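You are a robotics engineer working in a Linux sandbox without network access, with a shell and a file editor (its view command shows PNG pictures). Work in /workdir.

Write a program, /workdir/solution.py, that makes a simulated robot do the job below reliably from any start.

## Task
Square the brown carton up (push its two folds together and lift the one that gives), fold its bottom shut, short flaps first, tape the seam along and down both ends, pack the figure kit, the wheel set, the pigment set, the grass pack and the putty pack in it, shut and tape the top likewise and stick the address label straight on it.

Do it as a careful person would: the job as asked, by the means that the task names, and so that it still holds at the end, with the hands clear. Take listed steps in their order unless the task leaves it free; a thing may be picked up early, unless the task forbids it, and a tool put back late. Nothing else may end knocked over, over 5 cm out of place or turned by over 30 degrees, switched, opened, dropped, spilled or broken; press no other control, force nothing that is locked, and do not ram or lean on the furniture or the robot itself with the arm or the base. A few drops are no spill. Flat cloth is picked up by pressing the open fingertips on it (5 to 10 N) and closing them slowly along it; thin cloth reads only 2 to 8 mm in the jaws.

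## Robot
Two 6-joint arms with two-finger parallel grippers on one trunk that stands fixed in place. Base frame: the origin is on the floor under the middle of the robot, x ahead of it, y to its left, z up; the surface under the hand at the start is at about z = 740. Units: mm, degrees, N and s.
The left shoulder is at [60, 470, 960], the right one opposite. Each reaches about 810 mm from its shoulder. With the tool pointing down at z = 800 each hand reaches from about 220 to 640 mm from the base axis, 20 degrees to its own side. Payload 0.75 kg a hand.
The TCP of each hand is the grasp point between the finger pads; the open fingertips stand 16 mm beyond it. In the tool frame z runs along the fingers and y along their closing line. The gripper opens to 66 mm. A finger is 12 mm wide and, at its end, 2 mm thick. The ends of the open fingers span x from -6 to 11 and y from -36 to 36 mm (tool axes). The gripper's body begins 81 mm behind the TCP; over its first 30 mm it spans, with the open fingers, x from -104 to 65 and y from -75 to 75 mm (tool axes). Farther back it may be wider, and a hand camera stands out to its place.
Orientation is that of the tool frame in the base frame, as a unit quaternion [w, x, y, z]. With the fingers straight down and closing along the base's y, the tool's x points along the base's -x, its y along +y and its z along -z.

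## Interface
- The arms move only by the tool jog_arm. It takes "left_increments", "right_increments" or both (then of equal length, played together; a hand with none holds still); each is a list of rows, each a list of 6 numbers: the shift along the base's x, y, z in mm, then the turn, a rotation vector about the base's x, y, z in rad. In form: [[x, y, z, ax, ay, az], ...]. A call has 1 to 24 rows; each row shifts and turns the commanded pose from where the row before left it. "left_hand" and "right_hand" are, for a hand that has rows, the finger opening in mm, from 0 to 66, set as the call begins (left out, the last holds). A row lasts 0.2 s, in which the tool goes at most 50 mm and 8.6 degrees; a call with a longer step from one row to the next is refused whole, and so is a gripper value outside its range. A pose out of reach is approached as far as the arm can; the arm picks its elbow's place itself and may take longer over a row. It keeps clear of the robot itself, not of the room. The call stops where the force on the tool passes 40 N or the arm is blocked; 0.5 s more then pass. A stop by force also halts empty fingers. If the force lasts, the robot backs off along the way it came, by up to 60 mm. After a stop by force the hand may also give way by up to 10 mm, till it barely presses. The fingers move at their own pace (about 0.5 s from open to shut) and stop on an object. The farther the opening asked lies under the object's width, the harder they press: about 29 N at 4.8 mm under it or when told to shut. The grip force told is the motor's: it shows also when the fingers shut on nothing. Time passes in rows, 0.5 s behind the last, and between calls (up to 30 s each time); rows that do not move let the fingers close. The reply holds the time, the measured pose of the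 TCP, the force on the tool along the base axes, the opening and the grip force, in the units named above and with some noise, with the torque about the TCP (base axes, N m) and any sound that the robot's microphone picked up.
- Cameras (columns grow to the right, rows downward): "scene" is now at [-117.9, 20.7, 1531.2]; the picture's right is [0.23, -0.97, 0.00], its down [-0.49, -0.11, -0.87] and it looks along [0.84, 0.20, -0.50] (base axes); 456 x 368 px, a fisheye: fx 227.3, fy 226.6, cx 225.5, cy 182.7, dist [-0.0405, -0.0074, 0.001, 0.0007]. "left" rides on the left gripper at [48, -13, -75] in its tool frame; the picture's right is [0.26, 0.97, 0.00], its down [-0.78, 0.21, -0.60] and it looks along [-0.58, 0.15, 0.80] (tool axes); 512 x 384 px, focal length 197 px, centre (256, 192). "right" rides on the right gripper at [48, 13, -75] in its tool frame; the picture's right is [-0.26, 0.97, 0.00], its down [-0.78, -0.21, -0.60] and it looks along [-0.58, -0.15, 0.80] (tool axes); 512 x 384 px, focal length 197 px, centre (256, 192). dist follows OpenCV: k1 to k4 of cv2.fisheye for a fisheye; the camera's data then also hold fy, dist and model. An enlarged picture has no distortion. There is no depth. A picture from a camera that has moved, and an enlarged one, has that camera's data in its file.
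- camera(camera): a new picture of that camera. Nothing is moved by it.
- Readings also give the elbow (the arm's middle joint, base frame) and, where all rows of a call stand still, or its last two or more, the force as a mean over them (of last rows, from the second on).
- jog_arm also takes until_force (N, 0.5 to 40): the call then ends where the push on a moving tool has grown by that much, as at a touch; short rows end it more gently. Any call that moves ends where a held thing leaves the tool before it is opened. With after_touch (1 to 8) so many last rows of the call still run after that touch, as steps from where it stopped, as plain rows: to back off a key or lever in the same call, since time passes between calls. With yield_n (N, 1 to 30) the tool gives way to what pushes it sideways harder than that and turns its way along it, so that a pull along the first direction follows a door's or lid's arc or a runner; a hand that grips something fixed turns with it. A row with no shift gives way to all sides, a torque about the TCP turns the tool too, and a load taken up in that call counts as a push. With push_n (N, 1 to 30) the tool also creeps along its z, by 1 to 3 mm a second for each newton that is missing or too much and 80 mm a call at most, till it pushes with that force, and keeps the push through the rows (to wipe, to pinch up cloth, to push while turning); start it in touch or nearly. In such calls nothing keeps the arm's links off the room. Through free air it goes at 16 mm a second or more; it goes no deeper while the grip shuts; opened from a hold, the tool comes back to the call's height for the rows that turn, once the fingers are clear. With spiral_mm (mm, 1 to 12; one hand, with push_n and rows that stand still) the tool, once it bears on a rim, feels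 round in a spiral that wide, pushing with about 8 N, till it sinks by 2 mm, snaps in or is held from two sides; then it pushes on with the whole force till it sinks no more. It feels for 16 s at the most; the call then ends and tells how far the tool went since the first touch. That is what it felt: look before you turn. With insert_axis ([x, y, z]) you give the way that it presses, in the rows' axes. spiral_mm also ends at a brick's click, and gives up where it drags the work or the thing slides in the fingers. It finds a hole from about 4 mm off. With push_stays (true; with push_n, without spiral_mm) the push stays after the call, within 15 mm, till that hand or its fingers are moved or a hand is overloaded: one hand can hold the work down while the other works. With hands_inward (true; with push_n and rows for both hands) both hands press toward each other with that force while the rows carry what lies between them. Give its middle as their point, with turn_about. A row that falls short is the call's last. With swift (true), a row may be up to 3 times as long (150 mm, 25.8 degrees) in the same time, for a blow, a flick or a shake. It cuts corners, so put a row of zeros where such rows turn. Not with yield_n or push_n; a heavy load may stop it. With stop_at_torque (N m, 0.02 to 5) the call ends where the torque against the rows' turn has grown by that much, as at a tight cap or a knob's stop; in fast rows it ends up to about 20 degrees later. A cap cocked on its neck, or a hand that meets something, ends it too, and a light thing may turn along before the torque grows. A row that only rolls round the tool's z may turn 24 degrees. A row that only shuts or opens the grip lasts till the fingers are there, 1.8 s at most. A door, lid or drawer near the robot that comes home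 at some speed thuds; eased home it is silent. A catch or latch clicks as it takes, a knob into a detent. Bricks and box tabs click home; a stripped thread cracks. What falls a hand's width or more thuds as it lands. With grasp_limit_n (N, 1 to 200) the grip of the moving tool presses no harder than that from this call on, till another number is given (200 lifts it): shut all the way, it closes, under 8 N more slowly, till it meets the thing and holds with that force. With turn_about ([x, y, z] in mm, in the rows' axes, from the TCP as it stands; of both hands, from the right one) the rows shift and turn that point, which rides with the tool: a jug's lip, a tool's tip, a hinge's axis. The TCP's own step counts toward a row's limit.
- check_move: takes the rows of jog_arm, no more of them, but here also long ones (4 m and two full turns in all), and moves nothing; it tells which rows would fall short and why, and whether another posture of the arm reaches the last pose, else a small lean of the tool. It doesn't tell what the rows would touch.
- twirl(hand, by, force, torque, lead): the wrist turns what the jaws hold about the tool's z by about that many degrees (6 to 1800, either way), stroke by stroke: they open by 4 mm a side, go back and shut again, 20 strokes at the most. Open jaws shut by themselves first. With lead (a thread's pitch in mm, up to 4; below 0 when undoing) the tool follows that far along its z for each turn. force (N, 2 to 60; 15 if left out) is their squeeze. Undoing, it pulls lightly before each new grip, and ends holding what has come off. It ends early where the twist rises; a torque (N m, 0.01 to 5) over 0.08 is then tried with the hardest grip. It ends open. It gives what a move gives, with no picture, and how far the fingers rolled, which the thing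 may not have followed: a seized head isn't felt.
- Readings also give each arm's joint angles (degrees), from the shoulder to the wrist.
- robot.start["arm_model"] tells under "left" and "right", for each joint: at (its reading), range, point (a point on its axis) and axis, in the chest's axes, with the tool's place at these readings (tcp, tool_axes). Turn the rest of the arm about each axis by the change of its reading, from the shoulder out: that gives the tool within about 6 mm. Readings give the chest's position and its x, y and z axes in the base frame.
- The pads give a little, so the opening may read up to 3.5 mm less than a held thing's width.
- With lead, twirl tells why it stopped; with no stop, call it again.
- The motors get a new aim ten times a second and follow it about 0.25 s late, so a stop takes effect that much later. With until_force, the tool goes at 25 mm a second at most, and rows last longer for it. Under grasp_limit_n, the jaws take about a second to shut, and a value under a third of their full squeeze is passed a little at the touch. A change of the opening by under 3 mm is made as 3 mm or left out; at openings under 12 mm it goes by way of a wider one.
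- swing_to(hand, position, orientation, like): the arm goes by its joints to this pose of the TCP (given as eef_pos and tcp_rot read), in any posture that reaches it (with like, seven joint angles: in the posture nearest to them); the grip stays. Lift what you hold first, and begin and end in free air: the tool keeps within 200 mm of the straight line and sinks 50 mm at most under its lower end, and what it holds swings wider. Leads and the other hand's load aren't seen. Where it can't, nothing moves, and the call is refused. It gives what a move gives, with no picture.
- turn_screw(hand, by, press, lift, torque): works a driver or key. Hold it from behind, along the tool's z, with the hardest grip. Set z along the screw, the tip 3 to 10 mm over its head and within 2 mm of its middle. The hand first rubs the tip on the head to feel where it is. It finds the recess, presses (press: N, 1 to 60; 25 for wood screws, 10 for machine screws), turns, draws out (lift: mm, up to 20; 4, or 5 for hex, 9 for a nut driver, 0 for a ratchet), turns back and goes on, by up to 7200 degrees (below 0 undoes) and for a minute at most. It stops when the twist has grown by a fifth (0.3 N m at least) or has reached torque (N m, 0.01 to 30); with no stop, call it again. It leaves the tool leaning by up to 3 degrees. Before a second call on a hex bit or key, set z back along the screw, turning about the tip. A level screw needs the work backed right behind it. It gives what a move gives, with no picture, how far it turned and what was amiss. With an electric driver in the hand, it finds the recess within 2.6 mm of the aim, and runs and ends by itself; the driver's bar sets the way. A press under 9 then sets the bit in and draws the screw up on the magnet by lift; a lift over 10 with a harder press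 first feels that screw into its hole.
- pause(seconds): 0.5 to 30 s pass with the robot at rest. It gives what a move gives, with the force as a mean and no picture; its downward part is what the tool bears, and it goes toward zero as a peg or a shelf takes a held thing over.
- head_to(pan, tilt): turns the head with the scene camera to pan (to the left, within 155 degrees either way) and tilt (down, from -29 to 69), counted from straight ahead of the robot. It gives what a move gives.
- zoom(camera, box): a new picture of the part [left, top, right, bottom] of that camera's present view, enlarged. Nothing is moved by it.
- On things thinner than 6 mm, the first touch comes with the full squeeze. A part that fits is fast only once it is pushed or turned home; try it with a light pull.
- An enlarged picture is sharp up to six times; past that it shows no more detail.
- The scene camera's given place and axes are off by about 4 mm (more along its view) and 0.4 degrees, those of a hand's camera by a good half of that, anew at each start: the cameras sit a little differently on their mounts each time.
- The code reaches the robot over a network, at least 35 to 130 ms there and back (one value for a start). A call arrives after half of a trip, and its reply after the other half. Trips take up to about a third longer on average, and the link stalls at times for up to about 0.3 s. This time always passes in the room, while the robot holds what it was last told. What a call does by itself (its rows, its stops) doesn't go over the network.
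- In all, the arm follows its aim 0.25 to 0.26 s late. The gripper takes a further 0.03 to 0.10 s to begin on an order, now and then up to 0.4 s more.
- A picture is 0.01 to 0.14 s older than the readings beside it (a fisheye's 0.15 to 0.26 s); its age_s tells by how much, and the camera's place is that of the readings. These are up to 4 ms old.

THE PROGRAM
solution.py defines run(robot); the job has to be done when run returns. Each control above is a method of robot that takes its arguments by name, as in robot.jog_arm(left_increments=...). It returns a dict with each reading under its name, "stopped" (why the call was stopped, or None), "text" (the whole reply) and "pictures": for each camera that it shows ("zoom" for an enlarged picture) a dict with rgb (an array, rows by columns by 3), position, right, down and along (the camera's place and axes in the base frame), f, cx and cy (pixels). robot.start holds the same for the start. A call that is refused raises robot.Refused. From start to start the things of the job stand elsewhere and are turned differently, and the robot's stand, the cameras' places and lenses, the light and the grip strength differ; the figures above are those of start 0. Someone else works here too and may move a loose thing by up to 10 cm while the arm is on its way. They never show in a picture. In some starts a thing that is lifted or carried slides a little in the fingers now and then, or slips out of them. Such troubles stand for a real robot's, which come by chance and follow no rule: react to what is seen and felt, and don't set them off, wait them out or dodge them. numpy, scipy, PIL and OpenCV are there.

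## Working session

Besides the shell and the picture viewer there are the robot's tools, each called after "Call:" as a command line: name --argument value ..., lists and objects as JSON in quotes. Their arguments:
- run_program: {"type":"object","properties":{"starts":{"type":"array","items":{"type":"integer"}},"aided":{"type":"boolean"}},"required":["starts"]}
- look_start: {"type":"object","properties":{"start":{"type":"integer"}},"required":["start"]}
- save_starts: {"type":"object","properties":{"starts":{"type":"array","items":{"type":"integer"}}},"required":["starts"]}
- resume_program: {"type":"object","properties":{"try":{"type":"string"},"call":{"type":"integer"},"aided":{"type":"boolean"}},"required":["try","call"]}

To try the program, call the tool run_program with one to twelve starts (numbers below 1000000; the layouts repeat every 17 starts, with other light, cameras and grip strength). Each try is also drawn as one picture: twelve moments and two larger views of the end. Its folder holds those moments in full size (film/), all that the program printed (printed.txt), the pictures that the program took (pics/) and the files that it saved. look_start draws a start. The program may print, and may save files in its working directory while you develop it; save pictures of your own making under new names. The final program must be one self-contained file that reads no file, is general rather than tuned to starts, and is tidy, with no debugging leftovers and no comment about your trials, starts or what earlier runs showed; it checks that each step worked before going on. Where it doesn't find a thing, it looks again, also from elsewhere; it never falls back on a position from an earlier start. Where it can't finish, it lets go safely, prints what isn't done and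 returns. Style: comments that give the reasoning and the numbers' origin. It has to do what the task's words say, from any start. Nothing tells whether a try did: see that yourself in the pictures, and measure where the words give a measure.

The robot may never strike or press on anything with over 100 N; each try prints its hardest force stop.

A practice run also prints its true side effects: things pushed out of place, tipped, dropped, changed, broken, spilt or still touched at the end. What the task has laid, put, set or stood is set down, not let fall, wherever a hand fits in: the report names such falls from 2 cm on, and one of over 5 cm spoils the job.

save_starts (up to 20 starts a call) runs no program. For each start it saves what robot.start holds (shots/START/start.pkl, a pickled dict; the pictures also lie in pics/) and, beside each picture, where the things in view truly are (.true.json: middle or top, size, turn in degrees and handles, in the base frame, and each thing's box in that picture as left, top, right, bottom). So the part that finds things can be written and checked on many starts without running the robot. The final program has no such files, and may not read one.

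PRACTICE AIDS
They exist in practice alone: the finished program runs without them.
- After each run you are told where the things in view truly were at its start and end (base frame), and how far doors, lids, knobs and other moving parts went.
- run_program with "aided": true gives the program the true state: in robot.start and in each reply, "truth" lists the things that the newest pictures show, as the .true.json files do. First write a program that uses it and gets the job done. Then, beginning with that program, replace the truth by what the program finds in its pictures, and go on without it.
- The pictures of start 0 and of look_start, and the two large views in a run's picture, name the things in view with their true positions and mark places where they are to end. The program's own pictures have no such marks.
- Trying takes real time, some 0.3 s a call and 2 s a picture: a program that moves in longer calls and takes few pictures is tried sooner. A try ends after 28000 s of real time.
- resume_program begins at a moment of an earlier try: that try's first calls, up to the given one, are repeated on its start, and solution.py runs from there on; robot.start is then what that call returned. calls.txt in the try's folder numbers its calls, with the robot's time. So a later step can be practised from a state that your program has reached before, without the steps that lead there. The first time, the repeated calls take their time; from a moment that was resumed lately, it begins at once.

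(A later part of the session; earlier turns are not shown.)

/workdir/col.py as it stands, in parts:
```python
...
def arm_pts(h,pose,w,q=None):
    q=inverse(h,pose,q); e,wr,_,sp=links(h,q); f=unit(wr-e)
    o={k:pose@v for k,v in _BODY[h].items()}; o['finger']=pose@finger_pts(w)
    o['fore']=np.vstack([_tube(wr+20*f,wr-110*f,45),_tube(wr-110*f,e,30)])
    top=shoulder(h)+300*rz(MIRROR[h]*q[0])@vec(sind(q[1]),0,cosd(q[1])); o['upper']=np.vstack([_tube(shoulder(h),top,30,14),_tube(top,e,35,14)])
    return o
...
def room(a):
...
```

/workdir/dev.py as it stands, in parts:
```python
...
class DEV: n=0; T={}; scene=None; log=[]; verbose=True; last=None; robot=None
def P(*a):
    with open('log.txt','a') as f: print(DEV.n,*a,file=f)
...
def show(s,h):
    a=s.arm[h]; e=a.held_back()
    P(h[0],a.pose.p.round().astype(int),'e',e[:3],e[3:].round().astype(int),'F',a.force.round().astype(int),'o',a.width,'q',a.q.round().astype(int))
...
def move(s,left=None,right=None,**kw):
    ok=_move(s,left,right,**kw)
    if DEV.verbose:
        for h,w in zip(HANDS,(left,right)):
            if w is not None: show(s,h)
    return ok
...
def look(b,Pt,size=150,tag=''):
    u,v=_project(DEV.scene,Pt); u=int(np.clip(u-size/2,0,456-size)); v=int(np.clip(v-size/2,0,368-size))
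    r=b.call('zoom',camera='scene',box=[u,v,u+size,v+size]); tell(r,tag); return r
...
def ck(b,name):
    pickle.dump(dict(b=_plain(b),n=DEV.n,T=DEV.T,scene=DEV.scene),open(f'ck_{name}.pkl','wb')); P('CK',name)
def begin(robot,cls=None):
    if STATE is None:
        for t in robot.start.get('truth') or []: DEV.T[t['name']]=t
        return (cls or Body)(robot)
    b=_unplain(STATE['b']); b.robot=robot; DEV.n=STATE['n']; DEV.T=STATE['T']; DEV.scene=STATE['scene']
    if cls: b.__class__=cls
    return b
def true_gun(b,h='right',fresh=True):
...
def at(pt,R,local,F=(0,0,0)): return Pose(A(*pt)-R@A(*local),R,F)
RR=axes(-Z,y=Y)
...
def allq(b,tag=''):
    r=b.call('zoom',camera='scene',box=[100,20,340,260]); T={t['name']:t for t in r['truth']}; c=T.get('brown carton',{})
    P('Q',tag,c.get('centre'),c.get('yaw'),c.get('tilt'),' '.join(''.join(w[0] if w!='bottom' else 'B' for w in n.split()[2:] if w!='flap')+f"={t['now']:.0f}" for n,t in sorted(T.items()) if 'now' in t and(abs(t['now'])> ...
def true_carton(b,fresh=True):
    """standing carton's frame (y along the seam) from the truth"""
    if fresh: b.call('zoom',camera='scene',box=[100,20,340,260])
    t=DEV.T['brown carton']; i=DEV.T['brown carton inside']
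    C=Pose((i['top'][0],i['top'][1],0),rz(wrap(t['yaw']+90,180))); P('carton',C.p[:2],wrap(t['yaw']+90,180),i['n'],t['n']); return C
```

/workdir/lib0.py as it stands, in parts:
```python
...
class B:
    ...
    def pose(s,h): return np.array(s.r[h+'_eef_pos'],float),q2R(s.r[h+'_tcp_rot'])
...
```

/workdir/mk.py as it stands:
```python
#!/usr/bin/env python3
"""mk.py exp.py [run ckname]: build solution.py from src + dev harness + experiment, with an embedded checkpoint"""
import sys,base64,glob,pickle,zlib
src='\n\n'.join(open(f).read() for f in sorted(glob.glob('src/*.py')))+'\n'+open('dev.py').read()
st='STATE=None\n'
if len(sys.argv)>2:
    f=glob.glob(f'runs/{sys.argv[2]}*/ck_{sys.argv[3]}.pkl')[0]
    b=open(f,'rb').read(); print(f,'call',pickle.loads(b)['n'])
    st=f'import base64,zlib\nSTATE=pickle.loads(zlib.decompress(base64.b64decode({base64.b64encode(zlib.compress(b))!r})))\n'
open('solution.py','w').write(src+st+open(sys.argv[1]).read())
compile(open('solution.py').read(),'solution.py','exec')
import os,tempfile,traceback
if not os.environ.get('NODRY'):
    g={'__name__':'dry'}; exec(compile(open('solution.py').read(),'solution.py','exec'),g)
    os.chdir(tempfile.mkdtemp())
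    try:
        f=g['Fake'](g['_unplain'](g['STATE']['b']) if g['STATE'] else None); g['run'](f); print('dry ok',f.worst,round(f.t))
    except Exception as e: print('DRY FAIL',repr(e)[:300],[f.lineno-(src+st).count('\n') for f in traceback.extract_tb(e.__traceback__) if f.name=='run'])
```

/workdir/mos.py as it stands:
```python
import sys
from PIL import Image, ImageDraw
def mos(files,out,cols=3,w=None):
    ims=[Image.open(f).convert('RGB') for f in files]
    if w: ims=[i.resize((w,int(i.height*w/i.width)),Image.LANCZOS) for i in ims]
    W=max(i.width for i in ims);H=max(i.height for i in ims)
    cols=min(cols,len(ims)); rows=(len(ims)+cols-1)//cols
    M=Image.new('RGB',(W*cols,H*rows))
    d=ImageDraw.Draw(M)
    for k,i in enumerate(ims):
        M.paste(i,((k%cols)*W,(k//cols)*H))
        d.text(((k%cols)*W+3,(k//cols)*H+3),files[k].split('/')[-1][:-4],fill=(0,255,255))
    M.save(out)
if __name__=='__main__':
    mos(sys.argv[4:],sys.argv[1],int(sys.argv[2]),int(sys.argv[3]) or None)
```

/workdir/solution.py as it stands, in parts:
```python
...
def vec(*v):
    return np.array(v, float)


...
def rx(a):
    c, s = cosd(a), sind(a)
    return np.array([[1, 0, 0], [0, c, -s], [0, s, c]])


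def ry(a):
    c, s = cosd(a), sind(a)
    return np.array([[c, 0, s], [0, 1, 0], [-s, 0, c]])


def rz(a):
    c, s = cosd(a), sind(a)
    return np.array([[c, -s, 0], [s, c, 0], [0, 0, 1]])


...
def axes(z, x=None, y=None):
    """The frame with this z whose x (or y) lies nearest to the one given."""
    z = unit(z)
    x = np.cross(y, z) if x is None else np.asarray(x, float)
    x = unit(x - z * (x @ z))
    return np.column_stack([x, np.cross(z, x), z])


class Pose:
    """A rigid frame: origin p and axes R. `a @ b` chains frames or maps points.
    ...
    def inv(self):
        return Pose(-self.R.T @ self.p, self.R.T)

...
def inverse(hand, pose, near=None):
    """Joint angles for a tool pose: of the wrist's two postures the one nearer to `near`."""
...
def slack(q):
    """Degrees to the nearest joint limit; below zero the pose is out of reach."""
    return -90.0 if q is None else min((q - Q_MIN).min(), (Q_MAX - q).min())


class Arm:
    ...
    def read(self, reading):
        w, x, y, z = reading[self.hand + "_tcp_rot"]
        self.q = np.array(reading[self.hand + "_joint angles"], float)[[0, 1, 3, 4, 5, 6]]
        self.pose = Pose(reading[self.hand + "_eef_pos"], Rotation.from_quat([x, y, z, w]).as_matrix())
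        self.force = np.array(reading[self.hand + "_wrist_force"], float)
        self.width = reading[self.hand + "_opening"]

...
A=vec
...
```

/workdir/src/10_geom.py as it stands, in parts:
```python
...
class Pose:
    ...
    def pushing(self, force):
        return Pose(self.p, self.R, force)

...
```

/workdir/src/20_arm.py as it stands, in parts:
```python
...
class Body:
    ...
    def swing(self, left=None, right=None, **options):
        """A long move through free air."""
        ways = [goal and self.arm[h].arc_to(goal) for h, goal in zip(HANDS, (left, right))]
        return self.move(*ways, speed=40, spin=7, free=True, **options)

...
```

```bash
cd /workdir; cat col.py; cat env.py; cat vw.py; ls runs/055_start0 | head -60; cat runs/055_start0/log.txt | cut -c1-220; python3 mos.py v/a.png 2 600 runs/027_start0/p0007.png runs/027_start0/p0004.png
```

```text
"""offline collision model (point clouds); exec after env"""
from scipy.spatial import cKDTree
def _box(x,y,z,s=7):
    g=[np.linspace(a,b,max(2,int(abs(b-a)/s)+2)) for a,b in(x,y,z)]
    P_=np.stack(np.meshgrid(*g,indexing='ij'),-1); m=np.zeros(P_.shape[:3],bool)
    m[[0,-1]]=True; m[:,[0,-1]]=True; m[:,:,[0,-1]]=True
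    return P_[m]
def _tube(a,b,r,s=10):
    R=axes(b-a,x=vec(.3,.5,.8)); t=np.arange(0,360,np.degrees(s/r)); L=np.linalg.norm(b-a)
    return np.array([a+R@vec(r*cosd(k),r*sind(k),h) for h in np.linspace(0,L,int(L/s)+2) for k in t])
def finger_pts(w):
    o=[]
    for z in np.arange(16,-69,-4.):
        d=16-z; x0,x1=max(-2.5-.344*d,-25),min(7.5+.194*d,28); y1=min(1.5+.404*d,25)
        for s in(1,-1): o+= [(x,s*(w/2+y),z) for x in np.linspace(x0,x1,5) for y in(0,y1)]
    return np.array(o)
_BODY={h:dict(plate=_box((-18,18),(-72,72),(-95,-68)),cube=np.vstack([_box((40,60),(m*13-10,m*13+10),(-87,-67)),_box((20,48),(m*13-4,m*13+4),(-100,-85))]),
    d405=np.vstack([_box((-105,-55),(-22,22),(-130,-85)),_box((-60,-20),(-15,15),(-150,-115))]),wrist=_box((-28,28),(-28,28),(-215,-95))) for h,m in MIRROR.items()}
def arm_pts(h,pose,w,q=None):
    q=inverse(h,pose,q); e,wr,_,sp=links(h,q); f=unit(wr-e)
    o={k:pose@v for k,v in _BODY[h].items()}; o['finger']=pose@finger_pts(w)
    o['fore']=np.vstack([_tube(wr+20*f,wr-110*f,45),_tube(wr-110*f,e,30)])
    top=shoulder(h)+300*rz(MIRROR[h]*q[0])@vec(sind(q[1]),0,cosd(q[1])); o['upper']=np.vstack([_tube(shoulder(h),top,30,14),_tube(top,e,35,14)])
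    return o
GUN=np.vstack([_box((-153,-27),(-28,-6),(-15,15)),_tube(vec(42,7,-24),vec(42,7,26),54,7),_tube(vec(142,-52,-26),vec(142,-52,26),11,5),_box((126,128),(-40,-16),(-25,25)),
    np.array([(x,y,-28) for x in np.arange(-27,150,7.) for y in np.arange(-45-(x+27)*.09,min(15,15-(x-90)*1.0),7.)])])
def dist(a,b):
    best=(1e9,'','')
    for k,u in a.items():
        t=cKDTree(u)
        for l,v in b.items():
            d=t.query(v,distance_upper_bound=best[0])[0].min()
            if d<best[0]: best=(round(d),k,l)
    return best
def room(a):
    best=(1e9,'','')
    for k,p in a.items():
        c=[(p[:,1].min()+600,'wall')]
        if k!='finger': c.append((p[:,2].min()-740,'table'))
        if k!='upper': c.append((np.hypot(np.maximum(p[:,0]-176,0),np.maximum(p[:,2]-833,0)).min(),'baseplate'))
        c.append((np.hypot(p[:,0]+130,p[:,1]).min()-30,'pole'))
        for d,n in c:
            if d<best[0]: best=(round(d),k,n)
    return best
def carton_pts(C,top,short=90,long=90):
    """C: frame on the table, y along the seam; flaps' angles from upright, + inward"""
    o={'box':C@_box((-78.5,78.5),(-113.5,113.5),(740,top))}
    r,t=np.meshgrid(np.arange(0,76,5.),np.linspace(-1,1,30)); r,t=r.ravel(),t.ravel()
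    if long!=90: o['long']=C@np.vstack([np.c_[s*(76.7-r*sind(long)),107*t,top+r*cosd(long)] for s in(1,-1)])
    if short!=90: o['short']=C@np.vstack([np.c_[72*t,s*(111.7-r*sind(short)),top-4+r*cosd(short)] for s in(1,-1)])
    return o
import glob
for f in sorted(glob.glob('/workdir/src/*.py')): exec(compile(open(f).read(),f,'exec'))
STATE=None
exec(open('/workdir/dev.py').read())
import pickle,glob,cv2,numpy as np
exec(open('/workdir/env.py').read())
def load(run,n):
    d=glob.glob(f'/workdir/runs/{run}*')[0]
    k=pickle.load(open(f'{d}/p{n:04d}.pkl','rb')); k['pic']['rgb']=cv2.imread(f'{d}/p{n:04d}.png')[...,::-1]
    for a in('position','right','down','along'): k['pic'][a]=np.array(k['pic'][a],float)
    return k
def ray(p,u,v): return unit(p['along']+(u-p['cx'])/p['f']*p['right']+(v-p['cy'])/p['f']*p['down'])
def atz(p,u,v,z): r=ray(p,u,v); return p['position']+r*(z-p['position'][2])/r[2]
def ortho(p,c,z,half=(170,90),s=4,yaw=0):
    """top view at height z; picture right = frame x, up = frame y"""
    u,v=np.meshgrid(np.arange(-half[0],half[0],1/s),-np.arange(-half[1],half[1],1/s))
    Pw=np.stack([u,v,0*u],-1)@rz(yaw).T+A(c[0],c[1],z)
    m=_project(p,Pw).astype(np.float32)
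    im=cv2.remap(np.ascontiguousarray(p['rgb']),m[...,0],m[...,1],cv2.INTER_CUBIC)
    for k in range(-400,400,20):
        x=int((k+half[0])*s); y=int((half[1]-k)*s)
        if 0<=x<im.shape[1]: cv2.line(im,(x,0),(x,8),(0,255,255),1); cv2.putText(im,str(k),(x-10,20),0,.35,(0,255,255))
        if 0<=y<im.shape[0]: cv2.line(im,(0,y),(8,y),(0,255,255),1); cv2.putText(im,str(k),(10,y+4),0,.35,(0,255,255))
    return im
def save(im,n='a'): cv2.imwrite(f'/workdir/v/{n}.png',np.ascontiguousarray(im[...,::-1]))
calls.txt
ck_a.pkl
ck_b.pkl
ck_c.pkl
film
film.png
log.txt
p0142.pkl
p0142.png
p0149.pkl
p0149.png
p0152.pkl
p0152.png
p0156.pkl
p0156.png
p0157.pkl
p0157.png
p0158.pkl
p0158.png
p0160.pkl
p0160.png
p0161.pkl
p0161.png
p0163.pkl
p0163.png
p0164.pkl
p0164.png
p0166.pkl
p0166.png
p0167.pkl
p0167.png
p0169.pkl
p0169.png
p0170.pkl
p0170.png
p0172.pkl
p0172.png
p0173.pkl
p0173.png
p0175.pkl
p0175.png
p0176.pkl
p0176.png
pics
printed.txt
solution.py
tr.pkl
142 carton [349. -39.] -5.0 142 142
146 r grip 0 -> 22.0
149 gun 149 roller [ 354.1 -346.8  830.2] x [ -5.  22. -97.] in hand: roller [-96.3 -36.9 236.3] handle [-4.6  0.7 20. ] swing -23 lean -1
152 gun 152 roller [358.6 117.4 855.5] x [  5.  56. -82.] in hand: roller [-96.1 -31.7 239.1] handle [-3.3  4.  22.9] swing -23 lean -0
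152 CK a
154 l [ 365 -100  986] e [4.4 2.4 1. ] [0 0 0] F [-6 23 -2] o 0.0 q [ 75  54  33 -50  77 -15]
156 Q held [256.0, -38.0, 861.0] -94.0 90 bB=90 fB=81 lB=90 rB=90
156 l [351 -99 925] e [8.5 2.4 6. ] [ 0 -1  0] F [  7 -15  16] o 0.0 q [ 76  53  47 -54  70  -3]
157 gun 157 roller [359.7 117.4 854.5] x [  5.  56. -82.] in hand: roller [-95.9 -32.4 239.3] handle [-3.6  3.3 23. ] swing -23 lean -0
157       in carton [ -3.  156.8 854.5]
157 r [ 354   -3 1085] e [-1.3  0.5 -3.9] [-1  0  0] F [-8 -8 -7] o 21.7 q [44 33 46 40 90 46]
158 T  C[256, -38, 861] yaw-94 tilt90 In[332, -44, 901] bB=90 bw=92 fB=81 gun[356, 80, 1001] 84 89 lB=90 rB=90 rt=0 rw=88
158 CK b
160 gun 160 roller [359.3 102.7 851.7] x [  5.  59. -81.] in hand: roller [-100.   -28.5  238.6] handle [-4.   3.3 23.2] swing -24 lean 1
160       in carton [ -2.1 142.1 851.7]
160 r [ 353  -24 1079] e [-2.2  8.1 -6.8] [0 0 1] F [17 20  3] o 21.7 q [42 29 55 41 88 41]
161 T  C[255, -38, 861] yaw-94 tilt90 In[332, -44, 901] bB=90 bt=-2 bw=92 fB=81 gun[355, 61, 997] 85 89 lB=90 lw=88 rB=90
163 gun 163 roller [357.7 102.  855.7] x [  5.  61. -79.] in hand: roller [-100.5  -24.6  238.7] handle [-4.   3.1 23. ] swing -24 lean 2
163       in carton [ -3.6 141.2 855.7]
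163 r [ 351  -30 1080] e [-3.7  8.9 -5.5] [1 0 1] F [18 21  2] o 21.7 q [42 27 57 41 88 40]
164 T  C[255, -41, 861] yaw-94 tilt90 bB=90 bt=-2 bw=91 fB=81 ft=8 gun[353, 57, 1000] 84 88 lB=90 lw=89 rB=90
166 gun 166 roller [357.5 101.9 855.7] x [  5.  61. -79.] in hand: roller [-100.2  -24.9  239.3] handle [-4.   3.3 23.5] swing -24 lean 2
166       in carton [ -3.8 141.1 855.7]
166 r [ 352  -30 1080] e [-3.4  8.4 -5.2] [1 0 1] F [13 17  0] o 21.7 q [42 27 57 41 88 40]
167 T  C[255, -41, 861] yaw-94 tilt90 bB=90 bt=-2 bw=91 fB=81 ft=8 gun[353, 56, 1000] 84 89 lB=90 lw=89 rB=90
169 gun 169 roller [357.7  99.9 855.4] x [  5.  60. -80.] in hand: roller [-100.4  -26.2  238.7] handle [-3.8  3.3 23.3] swing -24 lean 1
169       in carton [ -3.4 139.1 855.4]
169 r [ 352  -30 1081] e [-3.3  8.  -4.9] [1 0 1] F [12 17 -1] o 21.7 q [42 27 57 42 88 40]
170 T  C[255, -41, 861] yaw-94 tilt90 bB=90 bt=-2 bw=91 fB=81 ft=8 gun[353, 56, 1000] 84 89 lB=90 lw=89 rB=90
172 gun 172 roller [356.9  98.9 855.6] x [  4.  61. -79.] in hand: roller [-99.4 -24.8 239.8] handle [-4.7  3.  23.4] swing -24 lean 2
172       in carton [ -4.1 138.1 855.6]
172 r [ 353  -33 1081] e [-2.   5.6 -4.9] [1 0 1] F [ 7 15 -2] o 21.7 q [42 27 57 42 88 40]
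173 T  C[254, -43, 861] yaw-94 tilt90 bB=90 bt=-2 bw=90 fB=81 ft=8 gun[354, 54, 1000] 85 89 lB=90 lw=90 rB=90
175 gun 175 roller [357.6  99.1 857. ] x [  4.  61. -79.] in hand: roller [-98.4 -22.  239.7] handle [-4.2  3.3 22.7] swing -23 lean 2
175       in carton [ -3.5 138.3 857. ]
175 r [ 354  -34 1080] e [-0.9  4.4 -5.2] [0 1 1] F [15 19  1] o 21.7 q [41 27 57 41 88 40]
176 T  C[254, -43, 861] yaw-94 tilt90 bB=90 bt=-2 bw=90 fB=81 ft=8 gun[355, 53, 1001] 86 90 lB=90 lw=90 rB=90
176 CK c
```

View /workdir/v/a.png

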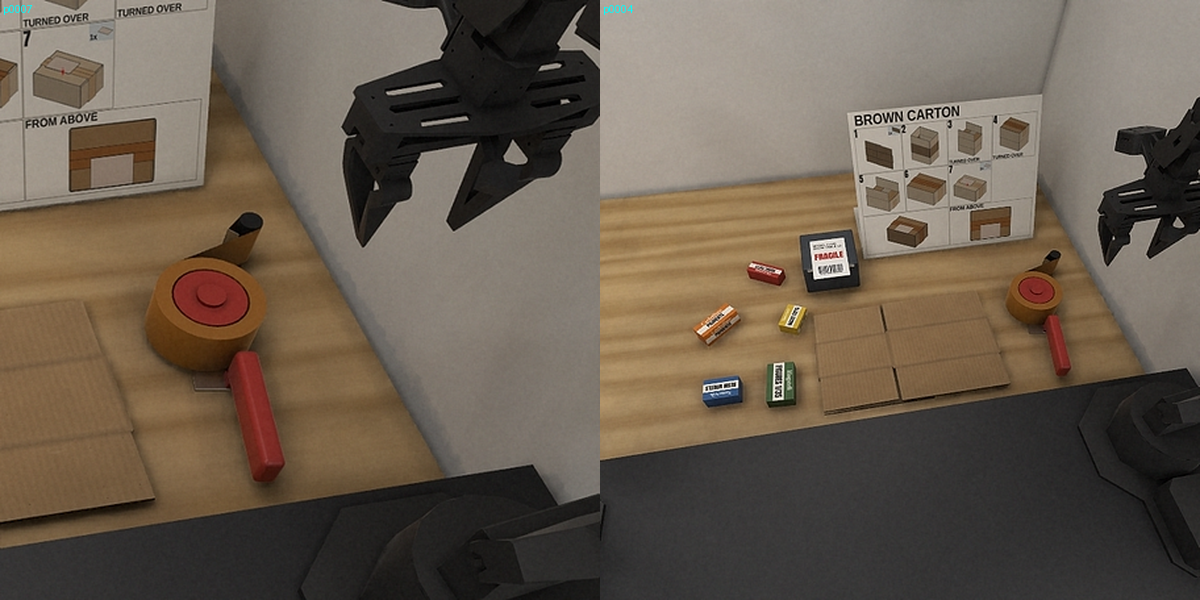

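```bash
cd /workdir; cat > t.py <<'E'
exec(open('env.py').read()); exec(open('col.py').read())
Rg0=axes(vec(-.92,0,-.39),x=vec(-.39,0,.92)); rel=Pose(vec(-97,-35,237)-Rg0@vec(142,-52,0),Rg0)
def gun(C,y,z,lean,side=0):
    Rg=rx(lean)@ry(side)@axes(X,x=-Z)
    return C@Pose(A(0,y,z)-Rg@A(142,-52,0),Rg)
for top in(908,835):
  for cx,yaw in((340,0),(340,-15),(340,-30),(340,15),(320,-8)):
    o=[]
    for cy in range(-160,-19,20):
        C=Pose((cx,cy,0),rz(yaw))
        s=[l for l in range(-10,40,2) if all(slack(inverse('right',gun(C,y,z,l)@rel.inv()))>3 for y,z in((132,top-50),(124,top-5)))]
        e=[]
        for l in range(36,76,2):
            T=gun(C,-118,top-50,l)@rel.inv()
            if slack(inverse('right',T))>3 and room(arm_pts('right',T,22))[0]>=8: e.append(l)
        o.append(f"{cy}:{s[0] if s else '-'}/{e[-1] if e else '-'}")
    print(top,cx,yaw,' '.join(o))
E
python3 t.py; tail -25 runs/053_start0/solution.py; cat runs/053_start0/log.txt | cut -c1-200 | grep -v ' gun ' | head -70
```

```text
908 340 0 -160:22/40 -140:24/44 -120:26/48 -100:28/52 -80:30/56 -60:32/60 -40:34/64 -20:36/70
908 340 -15 -160:20/40 -140:22/42 -120:22/46 -100:24/50 -80:26/54 -60:28/58 -40:30/64 -20:32/70
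908 340 -30 -160:18/42 -140:18/46 -120:20/50 -100:22/56 -80:24/60 -60:26/66 -40:26/74 -20:28/74
908 340 15 -160:26/38 -140:28/48 -120:28/54 -100:32/60 -80:34/64 -60:36/70 -40:38/74 -20:-/74
908 320 -8 -160:18/40 -140:20/42 -120:22/46 -100:24/50 -80:26/54 -60:28/58 -40:30/62 -20:32/68
835 340 0 -160:14/40 -140:16/44 -120:18/48 -100:20/52 -80:22/56 -60:24/60 -40:26/64 -20:30/70
835 340 -15 -160:12/40 -140:14/42 -120:16/46 -100:18/50 -80:20/54 -60:22/58 -40:24/64 -20:26/70
835 340 -30 -160:12/42 -140:12/46 -120:14/50 -100:16/56 -80:18/60 -60:20/66 -40:22/72 -20:24/68
835 340 15 -160:14/46 -140:16/50 -120:20/54 -100:22/60 -80:26/64 -60:28/70 -40:30/74 -20:34/74
835 320 -8 -160:10/40 -140:14/42 -120:16/46 -100:18/50 -80:20/54 -60:22/58 -40:24/64 -20:26/68
        s.t+=.5+.2*max(len(kw.get(h+'_increments') or []) for h in HANDS)
        return s.reply()
    def __getattr__(s,n): return lambda **kw: s.reply()
def allq(b,tag=''):
    r=b.call('zoom',camera='scene',box=[100,20,340,260]); T={t['name']:t for t in r['truth']}; c=T.get('brown carton',{})
    P('Q',tag,c.get('centre'),c.get('yaw'),c.get('tilt'),' '.join(''.join(w[0] if w!='bottom' else 'B' for w in n.split()[2:] if w!='flap')+f"={t['now']:.0f}" for n,t in sorted(T.items()) if 'now' in t and(abs(t['now'])>.9) and n[13:] not in('back wall','right wall')))
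import base64,zlib
STATE=pickle.loads(zlib.decompress(base64.b64decode(b'eJytWXtUFNcZ3+VlMGpNfdHY6IqYEB+U+Dhao84glgW3vgOJVgMDO8ssLjvr7iwIqWY1ImCGCmVMRHMMVeOrBhUNovGcOxXjq9rjE2tNTxFOUCoEFWrCsWpn59677ns3x84fu/fe+b57f9/ve9w7M7awTeGvKeRrlRDLKzMF+194enqWwSLwYTNZbYHAh1LmXHk8zEDrOHuLCeVDE6RBPoyhjFqB6cWHcWa91B9stOaaCuLSs1gzHZdrNXB6ymympDn6pJvpLNZo4czWLE6oFPhwWVLgexm1UKRS0CiKhEQJQrGwUIjVKDURRQLzMz5cyxWYaLtKiG6KUFoC74byymnC3LlzZz+TLvlHo+CEzNLEeLG9/uqjpB4wK/HUhaILjwjFro6nT293gQuGs7lFi86Dri2v7d9SsRO8Khw6s+ZZHSFIarxyhcD0Y16xI2AGOK8f5boq80uva8oE2lLICfbr8AxyS5V0/ToV/t9MhuMTZpEXL0jX/sWkvGaYibXQiM2w+fY2rzR5gREqdd4oTYzS2a9PrGjSRFGeczcPJ1Mu9KapCV0v6ybftO5J7Q45AlK2hR/rdb0TbK4FzQdbDgL1R49L+q5rBf03xrfGRx0nMoU79A1bK2BSHjbUVbUSqvfqxnSvXQOYuugdQ3a3AnmtcB1rzqL9IFX4uOza1sDqsoFVbQCy1kLIrF14Exoanq/XcoygJpO75Nt8mNZMZfvw3lDsG8V9IsA/wP/yKhEr0rNZyvBCQbH3Ye05lkshx7UfLoskZpDTX5lUc358KhlW9U7nk/JkcsTRQ8wgzSyy7KWzYNTAJSgo5GXloGDGMXHeSZLMigrpTOwDDljJ8x8s2ntmd6KY01E1+P1TMBqYSb5iYbEUCw2XqtadLDsAvhgUdeRqUyfoRv1xh4sKKze0ggFrTtY3zqsj4lD//Nsf6rZVtxJ5M2vH3ayoO/E32JeJYqZ5RxgUQz7iJE6EcRJmoY1cMFRktJzrO3OBlVz79dHhJ6MTxOgT9V+9kRQMFQdu1D0u3V4DHnTM0NXc6gSXsvvuUgu1YHPjqAcp/e6A3XxKz5/uHiVs1Ru3D3jyHbi2c7Xhi6GtRFvbX+riW9YTJmZeTOuIO36pWBwoIaSMMOuzGWxqJNObKWVe9h3QTSuGVWSrB4kKy7MxEa1XgGrwiOgh92LIy1vHjsr8+EdiBdte1b3rBzD18rdjw/ddlwsco/I+n5Ru8TDNQkWYZj8XYfFKI2FRS4RFa+wy+H9hIKR1TAC/2PNYVojhSLlw9cuHC7RXBPCLvVxN22a5Au52gGOa0sYd/fcTUbaydas+aAQfvl2948rFb8D9yJ6ypxvaiM6jt4reWtVMpA0AxRE9V4nrj4k+MeNbiMLC988mVPr3S8BCxSQGUhwJTdO1EvAfcTNbTU46LJPKaALWJeD2716PHH156oW+3fht3egE0yyFOHZYA7d35gDxm4nH/jpzZBrJ0NG/iFifSI5Q7xk0ddQyMmPa6g0h5FAIdVkQ6fXPfU2bto3lyPZddNfStjxR/6+J+tSuYNyY3q9nctedDtClVmZc7jlElA9U/O7AwkYQXTB//OaLDeCzvslbm2raCGtuRfHv2Wbi2pyrNzPWXCP+kDpv1vHuZiLi87RNu3b7d+MKey2UK9ZpsF2uaM8QdaNhHWGsQdgodk2I6HvYQjZYIse1J+WL6w9nXZsw+I9B2Pj6stjza8d8DyYXTLFp678ktvxj4qnTyutg3sPflvV81QBWvnWpS1nURtTfTv2hcV8zcT52hMF27woRmTP89tbJLcQnEVEto0+/YKhKF680CppaXvmOfFLrk2lm842qLMrMsUZ4djNSudIJw/UGH5El1VgzLSwTYtWkySTPqBYzRNggN9yVG7RUi/WFSGq5Dd1Mw1L9FUgqtIDKF9Tiu/CGdCbUGzhBs4TvrWNZLp1jTemFcI5SPAf/HlRlmjW1VklOn20106rlelgM77iMMG2yruUg0l2GJykuQZPckwVSFWh8Nm5MRQCZDjWpg23me42C6ZTli1V4nvvOYAY4M6XSGy16LY1Qeb3Fh0oGQvOs8YhIqhrbGesCMQcjo0gHMkwbXD0yn6Fpg8pCYyacBhARHJ7E4CBis8sq8/F4Epac4UREms0nESX9nYl42aTPzpXCxAmMyxCCszoDaRtxo3iPC5w0jCLBrSFbn+zbLyXxLkGSbaYsFpWJylqOg8RpBIFZJSLdVBKDsbmAmYMx/AY3pjiBmeInSJpcwJisHFfgAsZpBIH5CBNCOcCUu4BZhB01A4OZ5uSouX4chcVkMH0prdZMS0wYqEzagPC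4DSJIa9EMYgxesXSlKyQ8vhRhUyic+PGMnVITngfzLEN6zSVTMiVSVJksx7G5Kp2BMiGIAYQQ5PxyBDkT+xYXD76X/SnUQFuk7IP5hzCLuiY3UYoPz2XzJEk+nLOajfZnXGql3iKrgaO9p5t23OitBvcVbjbz4SZ9HsvB2Qvuo9mzSHcgoUZWKoBkWiV8NIm0MFYunTXRRqiZ5sGlTNJgT/vzKQN2oK+7iBZPNLho50QrpSKM7MyJkTp2Bbz28waBzKVzXkcyZAEuYHhLeD5prNLefbeP/Sx3MedNrOHDtGEu4HVmVqoZngEQSAqZar6EUDnyCBOfM1zGAcsi8rm4xF2K8s4Igf1OePj9OSOee6NjbcgI8nlARlyD3f5CJWBGeAghPhxhvsCBaYonH3noprjYXcoXH501Awtvq2vUQJRYmW7a6Y0PK/YFaXNfG/EBxwPyMdjTVJ/B//wuZsADxf8h+Auxqx3bplvwp3YF5+pXPTNXOiI4/IyPZP7EXA9onrleMh8u6FECPUWLM5DX/ZRAP6ngWgKb3GfHZR+VQNAuPyxeDKoEClZ+qJcK4I0rv3KBTrM+yfIUDYasYPcLz9ndyCJa4eNjUGQdco8rOSmcuZLSxp+Ez9QpMaEodyoenlL4HOWjeABcPIifVDxKq5GMnGE2pBIww/qYaa2Ko0y0KttqRLa7juGz8ny0ork/WrF8J5oInncsaMcj00nUmINX6nCcIqXzzmJ03kHVTk1Wxnqyhk/mYl4GkqpAR2HK27Yov/0JuC16SmHbmtBqyzF0b9uApRpJZavcpF7Ekxw+lJkU7mv/tG1giBdb8T6Ak9+njGvic2gFkUXEPH+M9Z3MGI6XncElmVlMo9HmPjk6/KHdIahk/tS98kGjAlc+N7lABODU9qh8nqKO/Pa3Tfg+IbiQ5Tk7znNEFlYLiqxNVr6fo6JROgN8GsX8uN9ypWQ93g7NIkLycTJC4vRqo5BENxkVapjKMV74agPhwq82FJ6vNhzPZhsZB/IK+ztei4RHfoHAv2RiLXpOzxp9fAOxv5CSY2gRJcKdIRa+lNV8ir6BwPfFvrXTPv/zl39PPw2eFHffurGmE2Aa4ScGrRRIfpTrhxXdW1D/b/DZhO1HJv94kngUu3Tjyf80oW8/lIE1evvcgrU3HLzdtqm2ibh0Pa39V18fBaUJGd9dir4HtZU6KUEMerstW/iQrJX2Hiy8Uq9A6uka4U4YorP3DIvwJx69xZu5YXBN1chbPatzTuwE+yWj8+atBv/d++DKnMz5xJnj9WUR95PgJz4pnLXSAzDfS6e3MHSBFDLhVDadbpH233Mrrz3pqkuyWuP+B8NDjVs=')))
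def run(robot):
    b=begin(robot); L,R=b.arm['left'],b.arm['right']; DEV.verbose=False
    C=Pose((339,-141,0),rz(-5)); TP=A(2.5,0,16)
    rel=R.pose.inv()@true_gun(b)
    def gun(y,z,lean,F=(0,0,0),side=0):
        Rg=rx(lean)@ry(side)@axes(X,x=-Z)
        return (C@Pose(A(0,y,z)-Rg@A(142,-52,0),Rg)@rel.inv()).pushing(C.R@A(*F))
    def st(size=70):
        G=true_gun(b); P('      in carton',C.inv()@(G@A(142,-52,0))); show(b,'right'); look(b,A(335,-260,900),size)
    b.move(right=[gun(-108,921,35),gun(-160,921,35)],speed=5); st()
    b.move(right=[gun(-155,895,38),gun(-140,868,40)],speed=5); st(); ck(b,'a')
    for F in (0,2,4,6):
        b.move(right=[gun(-124,866,40,(0,F,0))],speed=3); st()
    ck(b,'b')
    for lean in (30,20,10):
        b.move(right=[gun(-124,866,lean,(0,3,0))],speed=10,spin=2); st()
    ck(b,'c')
181       in carton [  -1.3 -166.5  921. ]
181 r [ 317 -418 1153] e [-0.8 -1.   2.2] [0 0 0] F [ -9   3 -11] o 21.7 q [-11  -5  88  36 122   0]
182 T  C[263, -134, 861] yaw-95 tilt90 In[339, -141, 901] bB=90 bw=92 fB=90 gun[320, -342, 1068] 84 89 lB=90 lt=-0 lw=88 rB=90
184       in carton [  -6.5 -146.9  865.7]
184 r [ 316 -417 1089] e [-2.  -0.4  1.7] [0 0 0] F [ 1 -2  1] o 21.7 q [-13  -5 102  36 113 -12]
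185 T  C[263, -134, 861] yaw-95 tilt90 In[339, -141, 901] bB=90 bw=92 fB=90 gun[317, -335, 1009] 85 89 lB=90 lt=-0 lw=88 rB=90
185 CK a
187       in carton [  -6.1 -133.8  861.4]
187 r [ 318 -402 1085] e [-1.9 -1.5  0.2] [0 0 0] F [11 -4  0] o 21.7 q [-10  -5 102  37 111  -9]
188 T  C[263, -134, 861] yaw-95 tilt90 In[339, -141, 901] bB=90 bw=92 fB=90 gun[319, -321, 1005] 85 89 lB=90 lt=-0 lw=88 rB=90
190       in carton [  -4.1 -133.7  860. ]
190 r [ 318 -401 1085] e [-1.3  0.1 -0.1] [0 0 0] F [10 -5 -1] o 21.7 q [-10  -5 102  37 110  -9]
191 T  C[263, -134, 861] yaw-95 tilt90 In[339, -141, 901] bB=90 bw=92 fB=90 gun[319, -319, 1004] 85 89 lB=90 lt=-0 lw=88 rB=90
193       in carton [  -5.  -131.8  860. ]
193 r [ 317 -399 1086] e [-2.   2.2  0.6] [0 0 0] F [ 8 -3 -3] o 21.7 q [ -9  -5 102  37 110  -9]
194 T  C[263, -134, 861] yaw-95 tilt90 In[339, -141, 901] bB=90 bw=92 fB=90 gun[319, -318, 1004] 85 89 lB=90 lt=-0 lw=88 rB=90
195    >> heard: snap
196       in carton [  -4.8 -134.   859.4]
196 r [ 317 -398 1086] e [-2.1  3.1  1. ] [0 0 0] F [10 -5  0] o 22.0 q [ -9  -5 102  37 110  -9]
197 T  C[263, -134, 861] yaw-95 tilt90 In[339, -141, 901] bB=90 bw=92 fB=90 gun[319, -318, 1004] 85 89 lB=90 lt=-0 lw=88 rB=90
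197 CK b
199       in carton [  -6.8 -139.   861.5]
199 r [ 321 -359 1107] e [-2.3  1.8  1.8] [0 0 0] F [-10  -1  -9] o 22.3 q [  2  -5  95  33 110   6]
200 T  C[263, -134, 862] yaw-95 tilt90 In[339, -141, 901] bB=90 bw=92 fB=90 gun[321, -294, 1011] 86 90 lB=90 lt=-0 lw=88 rB=90
202       in carton [  -4.2 -145.8  865.5]
202 r [ 324 -319 1122] e [-2.5 -0.9  3.2] [ 0  0 -1] F [-9 -5 -8] o 22.6 q [ 13  -2  86  27 111  21]
203 T  C[263, -134, 861] yaw-95 tilt90 In[339, -141, 901] bB=90 bw=92 fB=90 gun[325, -271, 1016] 85 90 lB=90 lt=-0 lw=88 rB=90
205       in carton [  -1.9 -154.   872.5]
205 r [ 329 -279 1129] e [-1.3 -5.6  5.1] [-1  0 -2] F [-10 -11  -3] o 22.9 q [ 24   4  76  21 114  36]
206 T  C[263, -134, 861] yaw-95 tilt90 In[340, -141, 901] bB=90 bw=92 fB=90 gun[329, -250, 1017] 82 90 lB=90 lt=-0 lw=88 rB=90
206 CK c
```

```bash
cd /workdir; for r in 051 052 054; do echo == $r; sed -n '/^def run/,$p' runs/${r}_start0/solution.py; done; grep -v ' gun ' runs/052_start0/log.txt | cut -c1-150 | grep -v ' T ' | head -40
```

```text
== 051
def run(robot):
    b=begin(robot); L,R=b.arm['left'],b.arm['right']; DEV.verbose=False
    C=Pose((338,-142,0),rz(-5)); TP=A(2.5,0,16)
    rel=R.pose.inv()@true_gun(b)
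    def gun(y,z,lean,F=(0,0,0),side=0):
        Rg=rx(lean)@ry(side)@axes(X,x=-Z)
        return (C@Pose(A(0,y,z)-Rg@A(142,-52,0),Rg)@rel.inv()).pushing(C.R@A(*F))
    RL=rx(-45)@rz(90)@RR
    def hold(y,z,F=0,x=0): return (C@at((x,y,z),RL,TP)).pushing(-F*Z)
    b.move(right=[gun(0,990,35)],speed=20,spin=4,free=True)
    b.swing(left=hold(200,1000),grip={'left':50}); b.move(left=[hold(90,975)],free=True); show(b,'left')
    b.move(left=[hold(90,950),hold(90,915,8),hold(90,911,15)],speed=5); allq(b,'held'); show(b,'left')
    rel=R.pose.inv()@true_gun(b)
    b.move(right=[gun(10,935,35)],speed=10,free=True); rel=R.pose.inv()@true_gun(b)
    look(b,A(340,-100,900),150); ck(b,'a')
    b.move(right=[gun(10,923,35,(0,0,-3)),gun(10,923,35,(0,0,-12))],speed=5); true_gun(b); show(b,'right'); look(b,A(340,-160,920),90)
    b.move(right=[gun(-30,923,35,(0,-2,-12))],speed=5); true_gun(b); show(b,'right'); look(b,A(340,-160,920),90)
    b.move(right=[gun(-90,923,35,(0,-2,-12))],speed=5); true_gun(b); show(b,'right'); look(b,A(340,-160,920),90); ck(b,'b')
== 052
def run(robot):
    b=begin(robot); L,R=b.arm['left'],b.arm['right']; DEV.verbose=False
    C=Pose((339,-141,0),rz(-5)); TP=A(2.5,0,16)
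    rel=R.pose.inv()@true_gun(b)
    def gun(y,z,lean,F=(0,0,0),side=0):
        Rg=rx(lean)@ry(side)@axes(X,x=-Z)
        return (C@Pose(A(0,y,z)-Rg@A(142,-52,0),Rg)@rel.inv()).pushing(C.R@A(*F))
    def st(size=90): true_gun(b); show(b,'right'); look(b,A(340,-200,920),size)
    b.move(right=[gun(-95,919,35,(0,0,-13))],speed=5); st()
    b.move(right=[gun(-60,919,35,(0,0,-13))],speed=5); st()
    b.move(right=[gun(-108,919,35,(0,-2,-13))],speed=5); st(); ck(b,'a')
    b.move(right=[gun(-113,919,37,(0,-1,-10)),gun(-121,916,39,(0,3,-6)),gun(-124,908,40,(0,6,-2)),gun(-124,895,40,(0,6,-2))],speed=3); st()
    b.move(right=[gun(-124,865,40,(0,6,-2))],speed=4); st(); ck(b,'b')
    for lean in (28,16,5):
        b.move(right=[gun(-124,865,lean,(0,5,0),side=-(40-lean)*.1)],speed=10,spin=2); st()
    ck(b,'c')
== 054
def run(robot):
    b=begin(robot); L,R=b.arm['left'],b.arm['right']; DEV.verbose=False
    C=Pose((339,-141,0),rz(-5)); TP=A(2.5,0,16)
    G=Pose((394,-433,769),rz(-10)); p=G@A(-95,-17,0); Rt=axes(-Z,y=G.R[:,1])
    b.move(right=R.goal+A(0,-30,0),speed=10)
    b.move(right=Pose(p+A(140,0,300),Rt),speed=20,spin=4,free=True); rel=R.pose.inv()@true_gun(b)
    foot=A(150,-52,-27); f=rel@foot; r=np.hypot(f[0],f[2]); a0=np.degrees(np.arctan2(f[2],-f[0])); P('foot',f,r,a0)
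    F0=G@foot
    def way(a,dz=0): return Pose(F0+dz*Z-Rt@A(-r*cosd(a),f[1],r*sind(a)),Rt)
    b.move(right=way(a0,15),speed=15,free=True); true_gun(b)
    b.move(right=[way(a0,2)]+[way(a,-1) for a in np.arange(a0-4,10,-8)],speed=10); true_gun(b); show(b,'right')
    b.move(right=[way(9,-1)],speed=5); true_gun(b); show(b,'right'); look(b,A(390,-430,780),100)
    b.grip('right',50); b.move(right=R.goal+A(0,0,100)); look(b,A(390,-430,780),100)
    Rv=rx(50)@rz(-90)@RR
    b.swing(right=at(C@A(0,-200,900),rx(45)@rz(90)@RR,TP),grip={'right':66}); hlook(b,'right'); ck(b,'a')
170    >> heard: rip
171 r [ 323 -355 1148] e [-0.8 -1.6 -1.1] [0 0 1] F [10 -1  8] o 21.7 q [  0  -5  89  39 115   8]
173    >> heard: rip
174 r [ 327 -320 1147] e [ 0.3 -0.8 -1.6] [0 0 0] F [-8 -3 -3] o 21.7 q [  6  -3  87  41 112  13]
176    >> heard: rip
177 r [ 322 -369 1147] e [-0.5 -2.3 -1.6] [1 0 1] F [10  1  5] o 21.7 q [ -2  -5  89  39 117   5]
178 CK a
180 r [ 317 -394 1122] e [-2.9  7.5  8.7] [ 2 -2  2] F [ 2 -3  9] o 22.3 q [-10  -6  97  40 116  -8]
182    >> heard: rip, rip
183 r [ 318 -390 1097] e [-1.9 11.7 13.3] [ 5 -4  3] F [ 3 -1 16] o 26.4 q [-10  -5 102  41 112 -14]
184 CK b
185    >> heard: rip
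186 r [ 312 -340 1126] e [-6.2 13.4 18.8] [ 5 -4  4] F [-3 -3 11] o 26.7 q [  4  -8  95  36 109   4]
188    >> heard: rip
189 r [ 309 -288 1145] e [-8.8 12.7 23.9] [ 6 -4  5] F [-9 -6 14] o 28.5 q [ 19  -5  85  29 109  21]
191    >> heard: rip, snap
192 r [ 313 -245 1126] e [-3.8  6.   3.5] [ 0 -1  0] F [ -7  -6 -10] o 22.3 q [ 32   4  75  18 112  40]
193 CK c
```

```bash
cd /workdir
cat > e1.py <<'E'
def run(robot):
    b=begin(robot); L,R=b.arm['left'],b.arm['right']; DEV.verbose=False
    C=Pose((349,-39,0),rz(-5)); TP=A(2.5,0,16)
    rel=R.pose.inv()@true_gun(b)
    def gun(y,z,lean,F=(0,0,0),side=0):
        Rg=rx(lean)@ry(side)@axes(X,x=-Z)
        return (C@Pose(A(0,y,z)-Rg@A(142,-52,0),Rg)@rel.inv()).pushing(C.R@A(*F))
    def st(size=0):
        G=true_gun(b); P('      in carton',C.inv()@(G@A(142,-52,0))); show(b,'right')
        if size: look(b,C@A(0,-90,900),size)
    RL=rx(-45)@rz(90)@RR
    def hold(y,z,F=0,x=0): return (C@at((x,y,z),RL,TP)).pushing(-F*Z)
    b.move(right=[gun(155,990,48),gun(0,1000,42)],speed=20,spin=4,free=True)
    b.swing(left=hold(200,1000),grip={'left':50}); b.move(left=[hold(90,975)],free=True)
    b.move(left=[hold(90,950),hold(90,915,8),hold(90,911,15)],speed=5); allq(b,'held'); show(b,'left')
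    if type(robot).__name__!='Fake': C=true_carton(b)
    b.move(right=[gun(20,935,38)],speed=10,free=True); rel=R.pose.inv()@true_gun(b); ck(b,'a')
    b.move(right=[gun(20,919,38,(0,0,-3)),gun(20,919,38,(0,0,-12))],speed=5); st()
    b.move(right=[gun(-105,919,38,(0,-1,-12))],speed=5); st(110)
    b.move(right=[gun(-110,928,42),gun(-135,925,55),gun(-138,892,61)],speed=6,spin=3,free=True); st(); ck(b,'b')
    b.move(right=[gun(-124,892,61,(0,0,0)),gun(-124,892,61,(0,6,0))],speed=3); st(110)
    for z in (875,858,840,825):
        b.move(right=[gun(-124,z,61,(0,6,0))],speed=3); st(); 
    look(b,C@A(0,-90,900),110); allq(b); ck(b,'c')
E
python3 mk.py e1.py 055 a
```

```text
runs/055_start0/ck_a.pkl call 152
dry ok {'right': {'slack': 19, 'pitch': 88, 'jump': 5}, 'left': {'slack': 50, 'pitch': 43, 'jump': 5}} 38
```

Call:
resume_program --try "055_start0" --call 152 --aided true

```text
start 0: the program ran to its end; ended at 329 s after 31 calls; force stops 0; side effects: show carton front bottom is still touched; tape gun is still touched; picture: runs/056_start0/film.png
truly, at the start (base frame, mm): brown carton middle [365.0, -65.0, 742.0], turned -90.0 degrees; figure kit middle [318.0, 117.0, 753.0], turned 177.0 degrees; brown carton inside top [325.0, -65.0, 818.0], turned -90.0 degrees; wheel set middle [320.0, 228.0, 755.0], turned 90.0 degrees; pigment set middle [486.0, 243.0, 757.0], turned -48.0 degrees; grass pack middle [476.0, 85.0, 752.0], turned -24.0 degrees; putty pack middle [620.0, 138.0, 754.0], turned 61.0 degrees; address label middle [580.0, -10.0, 815.0], turned -90.0 degrees; brown carton back bottom flap middle [281.0, -215.0, 751.0], turned to 0.0 degrees (shut 90.0, open 0.0); brown carton back wall middle [365.0, -215.0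, 751.0], turned to 178.0 degrees (shut 90.0, open 0.0); brown carton front bottom flap middle [281.0, -65.0, 742.0], turned to 0.0 degrees (shut 90.0, open 0.0); brown carton left bottom flap middle [285.0, -30.0, 748.0], turned to 0.0 degrees (shut 90.0, open 0.0); brown carton left wall middle [365.0, -30.0, 748.0], turned to 2.0 degrees (shut 90.0, open 0.0); brown carton back top flap middle [449.0, -215.0, 751.0], turned to 0.0 degrees (shut 90.0, open 0.0); brown carton front top flap middle [449.0, -65.0, 742.0], turned to 0.0 degrees (shut 90.0, open 0.0); brown carton left top flap middle [445.0, -30.0, 748.0], turned to 0.0 degrees (shut 90.0, open 0.0)
truly, at the end (base frame, mm): brown carton middle [272.0, -40.0, 861.0], turned -94.0 degrees; figure kit middle [315.0, 118.0, 753.0], turned 176.0 degrees; brown carton inside top [349.0, -46.0, 901.0], turned -94.0 degrees; wheel set middle [320.0, 228.0, 755.0], turned 90.0 degrees; pigment set middle [486.0, 243.0, 757.0], turned -48.0 degrees; grass pack middle [476.0, 85.0, 752.0], turned -24.0 degrees; putty pack middle [620.0, 138.0, 754.0], turned 61.0 degrees; address label middle [580.0, -10.0, 815.0], turned -90.0 degrees; brown carton left bottom flap middle [353.0, 25.0, 903.0], turned to 90.0 degrees (shut 90.0, open 0.0); brown carton left wall middle [357.0, 63.0, 861.0], turned to 87.9 degrees (shut 90.0, open 0.0); brown carton front bottom flap middle [310.0, -43.0, 907.0], turned to 90.3 degrees (shut 90.0, open 0.0); brown carton back bottom flap middle [387.0, -54.0, 907.0], turned to 89.9 degrees (shut 90.0, open 0.0); red tape gun middle [319.0, -270.0, 930.0], turned 89.0 degrees; brown carton left top flap middle [357.0, 63.0, 782.0], turned to -0.0 degrees (shut 90.0, open 0.0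); brown carton back wall middle [425.0, -57.0, 861.0], turned to 92.1 degrees (shut 90.0, open 0.0); brown carton right bottom flap middle [344.0, -122.0, 903.0], turned to 90.0 degrees (shut 90.0, open 0.0)
truly, parts that move: brown carton back bottom flap turns from 90 (shut) to 0 (open) degrees: 0 at the start, 0 to 90 on the way, 89.9 at the end; brown carton back wall turns from 90 (shut) to 0 (open) degrees: 178 at the start, 92 to 178 on the way, 92.1 at the end; brown carton front bottom flap turns from 90 (shut) to 0 (open) degrees: 0 at the start, 0 to 90.3 on the way, 90.3 at the end; brown carton left bottom flap turns from 90 (shut) to 0 (open) degrees: 0 at the start, 0 to 90 on the way, 90 at the end; brown carton left wall turns from 90 (shut) to 0 (open) degrees: 2 at the start, 2 to 87.9 on the way, 87.9 at the end; brown carton back top flap turns from 90 (shut) to 0 (open) degrees: 0 at the start, -0.9 to 0 on the way, -0.1 at the end; brown carton front top flap turns from 90 (shut) to 0 (open) degrees: 0 at the start, 0 to 1.4 on the way, 0.9 at the end; brown carton left top flap turns from 90 (shut) to 0 (open) degrees: 0 at the start, 0 to 0 on the way, -0 at the end
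```

```bash
cd /workdir; ./S 3 456 | grep -v ' gun '
```

```text
/workdir/runs/056_start0/
158 Q held [272.0, -40.0, 861.0] -94.0 90 bB=88 fB=90 lB=90 lw=88 rB=90
158 l [357  65 916] e [-1.2  1.1 -4.6] [0 0 0] F [ 4 -1 13] o 49.6 q [ 41  20 104  57  43  87]
159 carton [349. -46.] -4.0 159 159
161 CK a
162    >> heard: rip
163       in carton [  1.5  22.2 918.7]
163 r [ 345 -159 1140] e [ 0.2  0.4 -2. ] [ 0 -1  1] F [11  5  9] o 21.7 q [28  9 74 44 96 28]
164    >> heard: rip, rip, rip, rip
166       in carton [  -0.6 -106.2  918.7]
166 r [ 336 -286 1140] e [ 0.2 -1.2 -2.2] [0 0 1] F [11  4  4] o 21.7 q [ 10  -1  87  43 107  14]
167 T  C[272, -40, 861] yaw-94 tilt90 In[349, -46, 901] bB=90 bt=-0 bw=92 fB=90 ft=1 gun[338, -200, 1062] 86 89 lB=90 lt=-0 lw=88 rB=90
170       in carton [ -13.9 -151.4  878.5]
170 r [ 326 -393 1047] e [-2.4  0.5  1.5] [0 0 0] F [ 1 -1  1] o 21.7 q [-15   2 112  49 108 -28]
170 CK b
172       in carton [ -14.6 -129.3  879.4]
172 r [ 327 -373 1046] e [-2.3  6.3  0.2] [0 0 1] F [12 -3 -4] o 21.7 q [-12   2 112  51 106 -27]
173 T  C[272, -40, 861] yaw-94 tilt90 In[349, -46, 901] bB=90 bt=-0 bw=92 fB=90 ft=1 gun[323, -269, 997] 88 89 lB=90 lt=-0 lw=88 rB=90
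175       in carton [ -17.9 -129.5  863.4]
175 r [ 326 -373 1030] e [-3.1  6.6  2. ] [0 0 1] F [ 1 -1  1] o 21.7 q [-12   4 114  50 105 -29]
177       in carton [ -17.9 -129.5  846.4]
177 r [ 327 -373 1014] e [-2.8  7.   2.2] [0 0 1] F [ 3 -1  1] o 21.7 q [-12   5 116  50 102 -32]
179       in carton [ -18.7 -132.2  827.1]
179 r [ 326 -373  996] e [-3.2  6.7  2.9] [0 0 1] F [ 1 -1  0] o 21.7 q [-12   7 117  49 100 -34]
181       in carton [ -21.2 -131.9  811.5]
181 r [ 326 -373  980] e [-3.3  7.1  1.5] [1 0 1] F [0 0 1] o 21.7 q [-12   9 119  49  98 -37]
182 T  C[272, -40, 861] yaw-94 tilt90 In[349, -46, 901] bB=90 bt=-0 bw=92 fB=90 ft=1 gun[319, -270, 930] 89 89 lB=90 lt=-0 lw=88 rB=90
183 Q  [272.0, -40.0, 861.0] -94.0 90 bB=90 fB=90 lB=90 lw=88 rB=90
183 CK c
```

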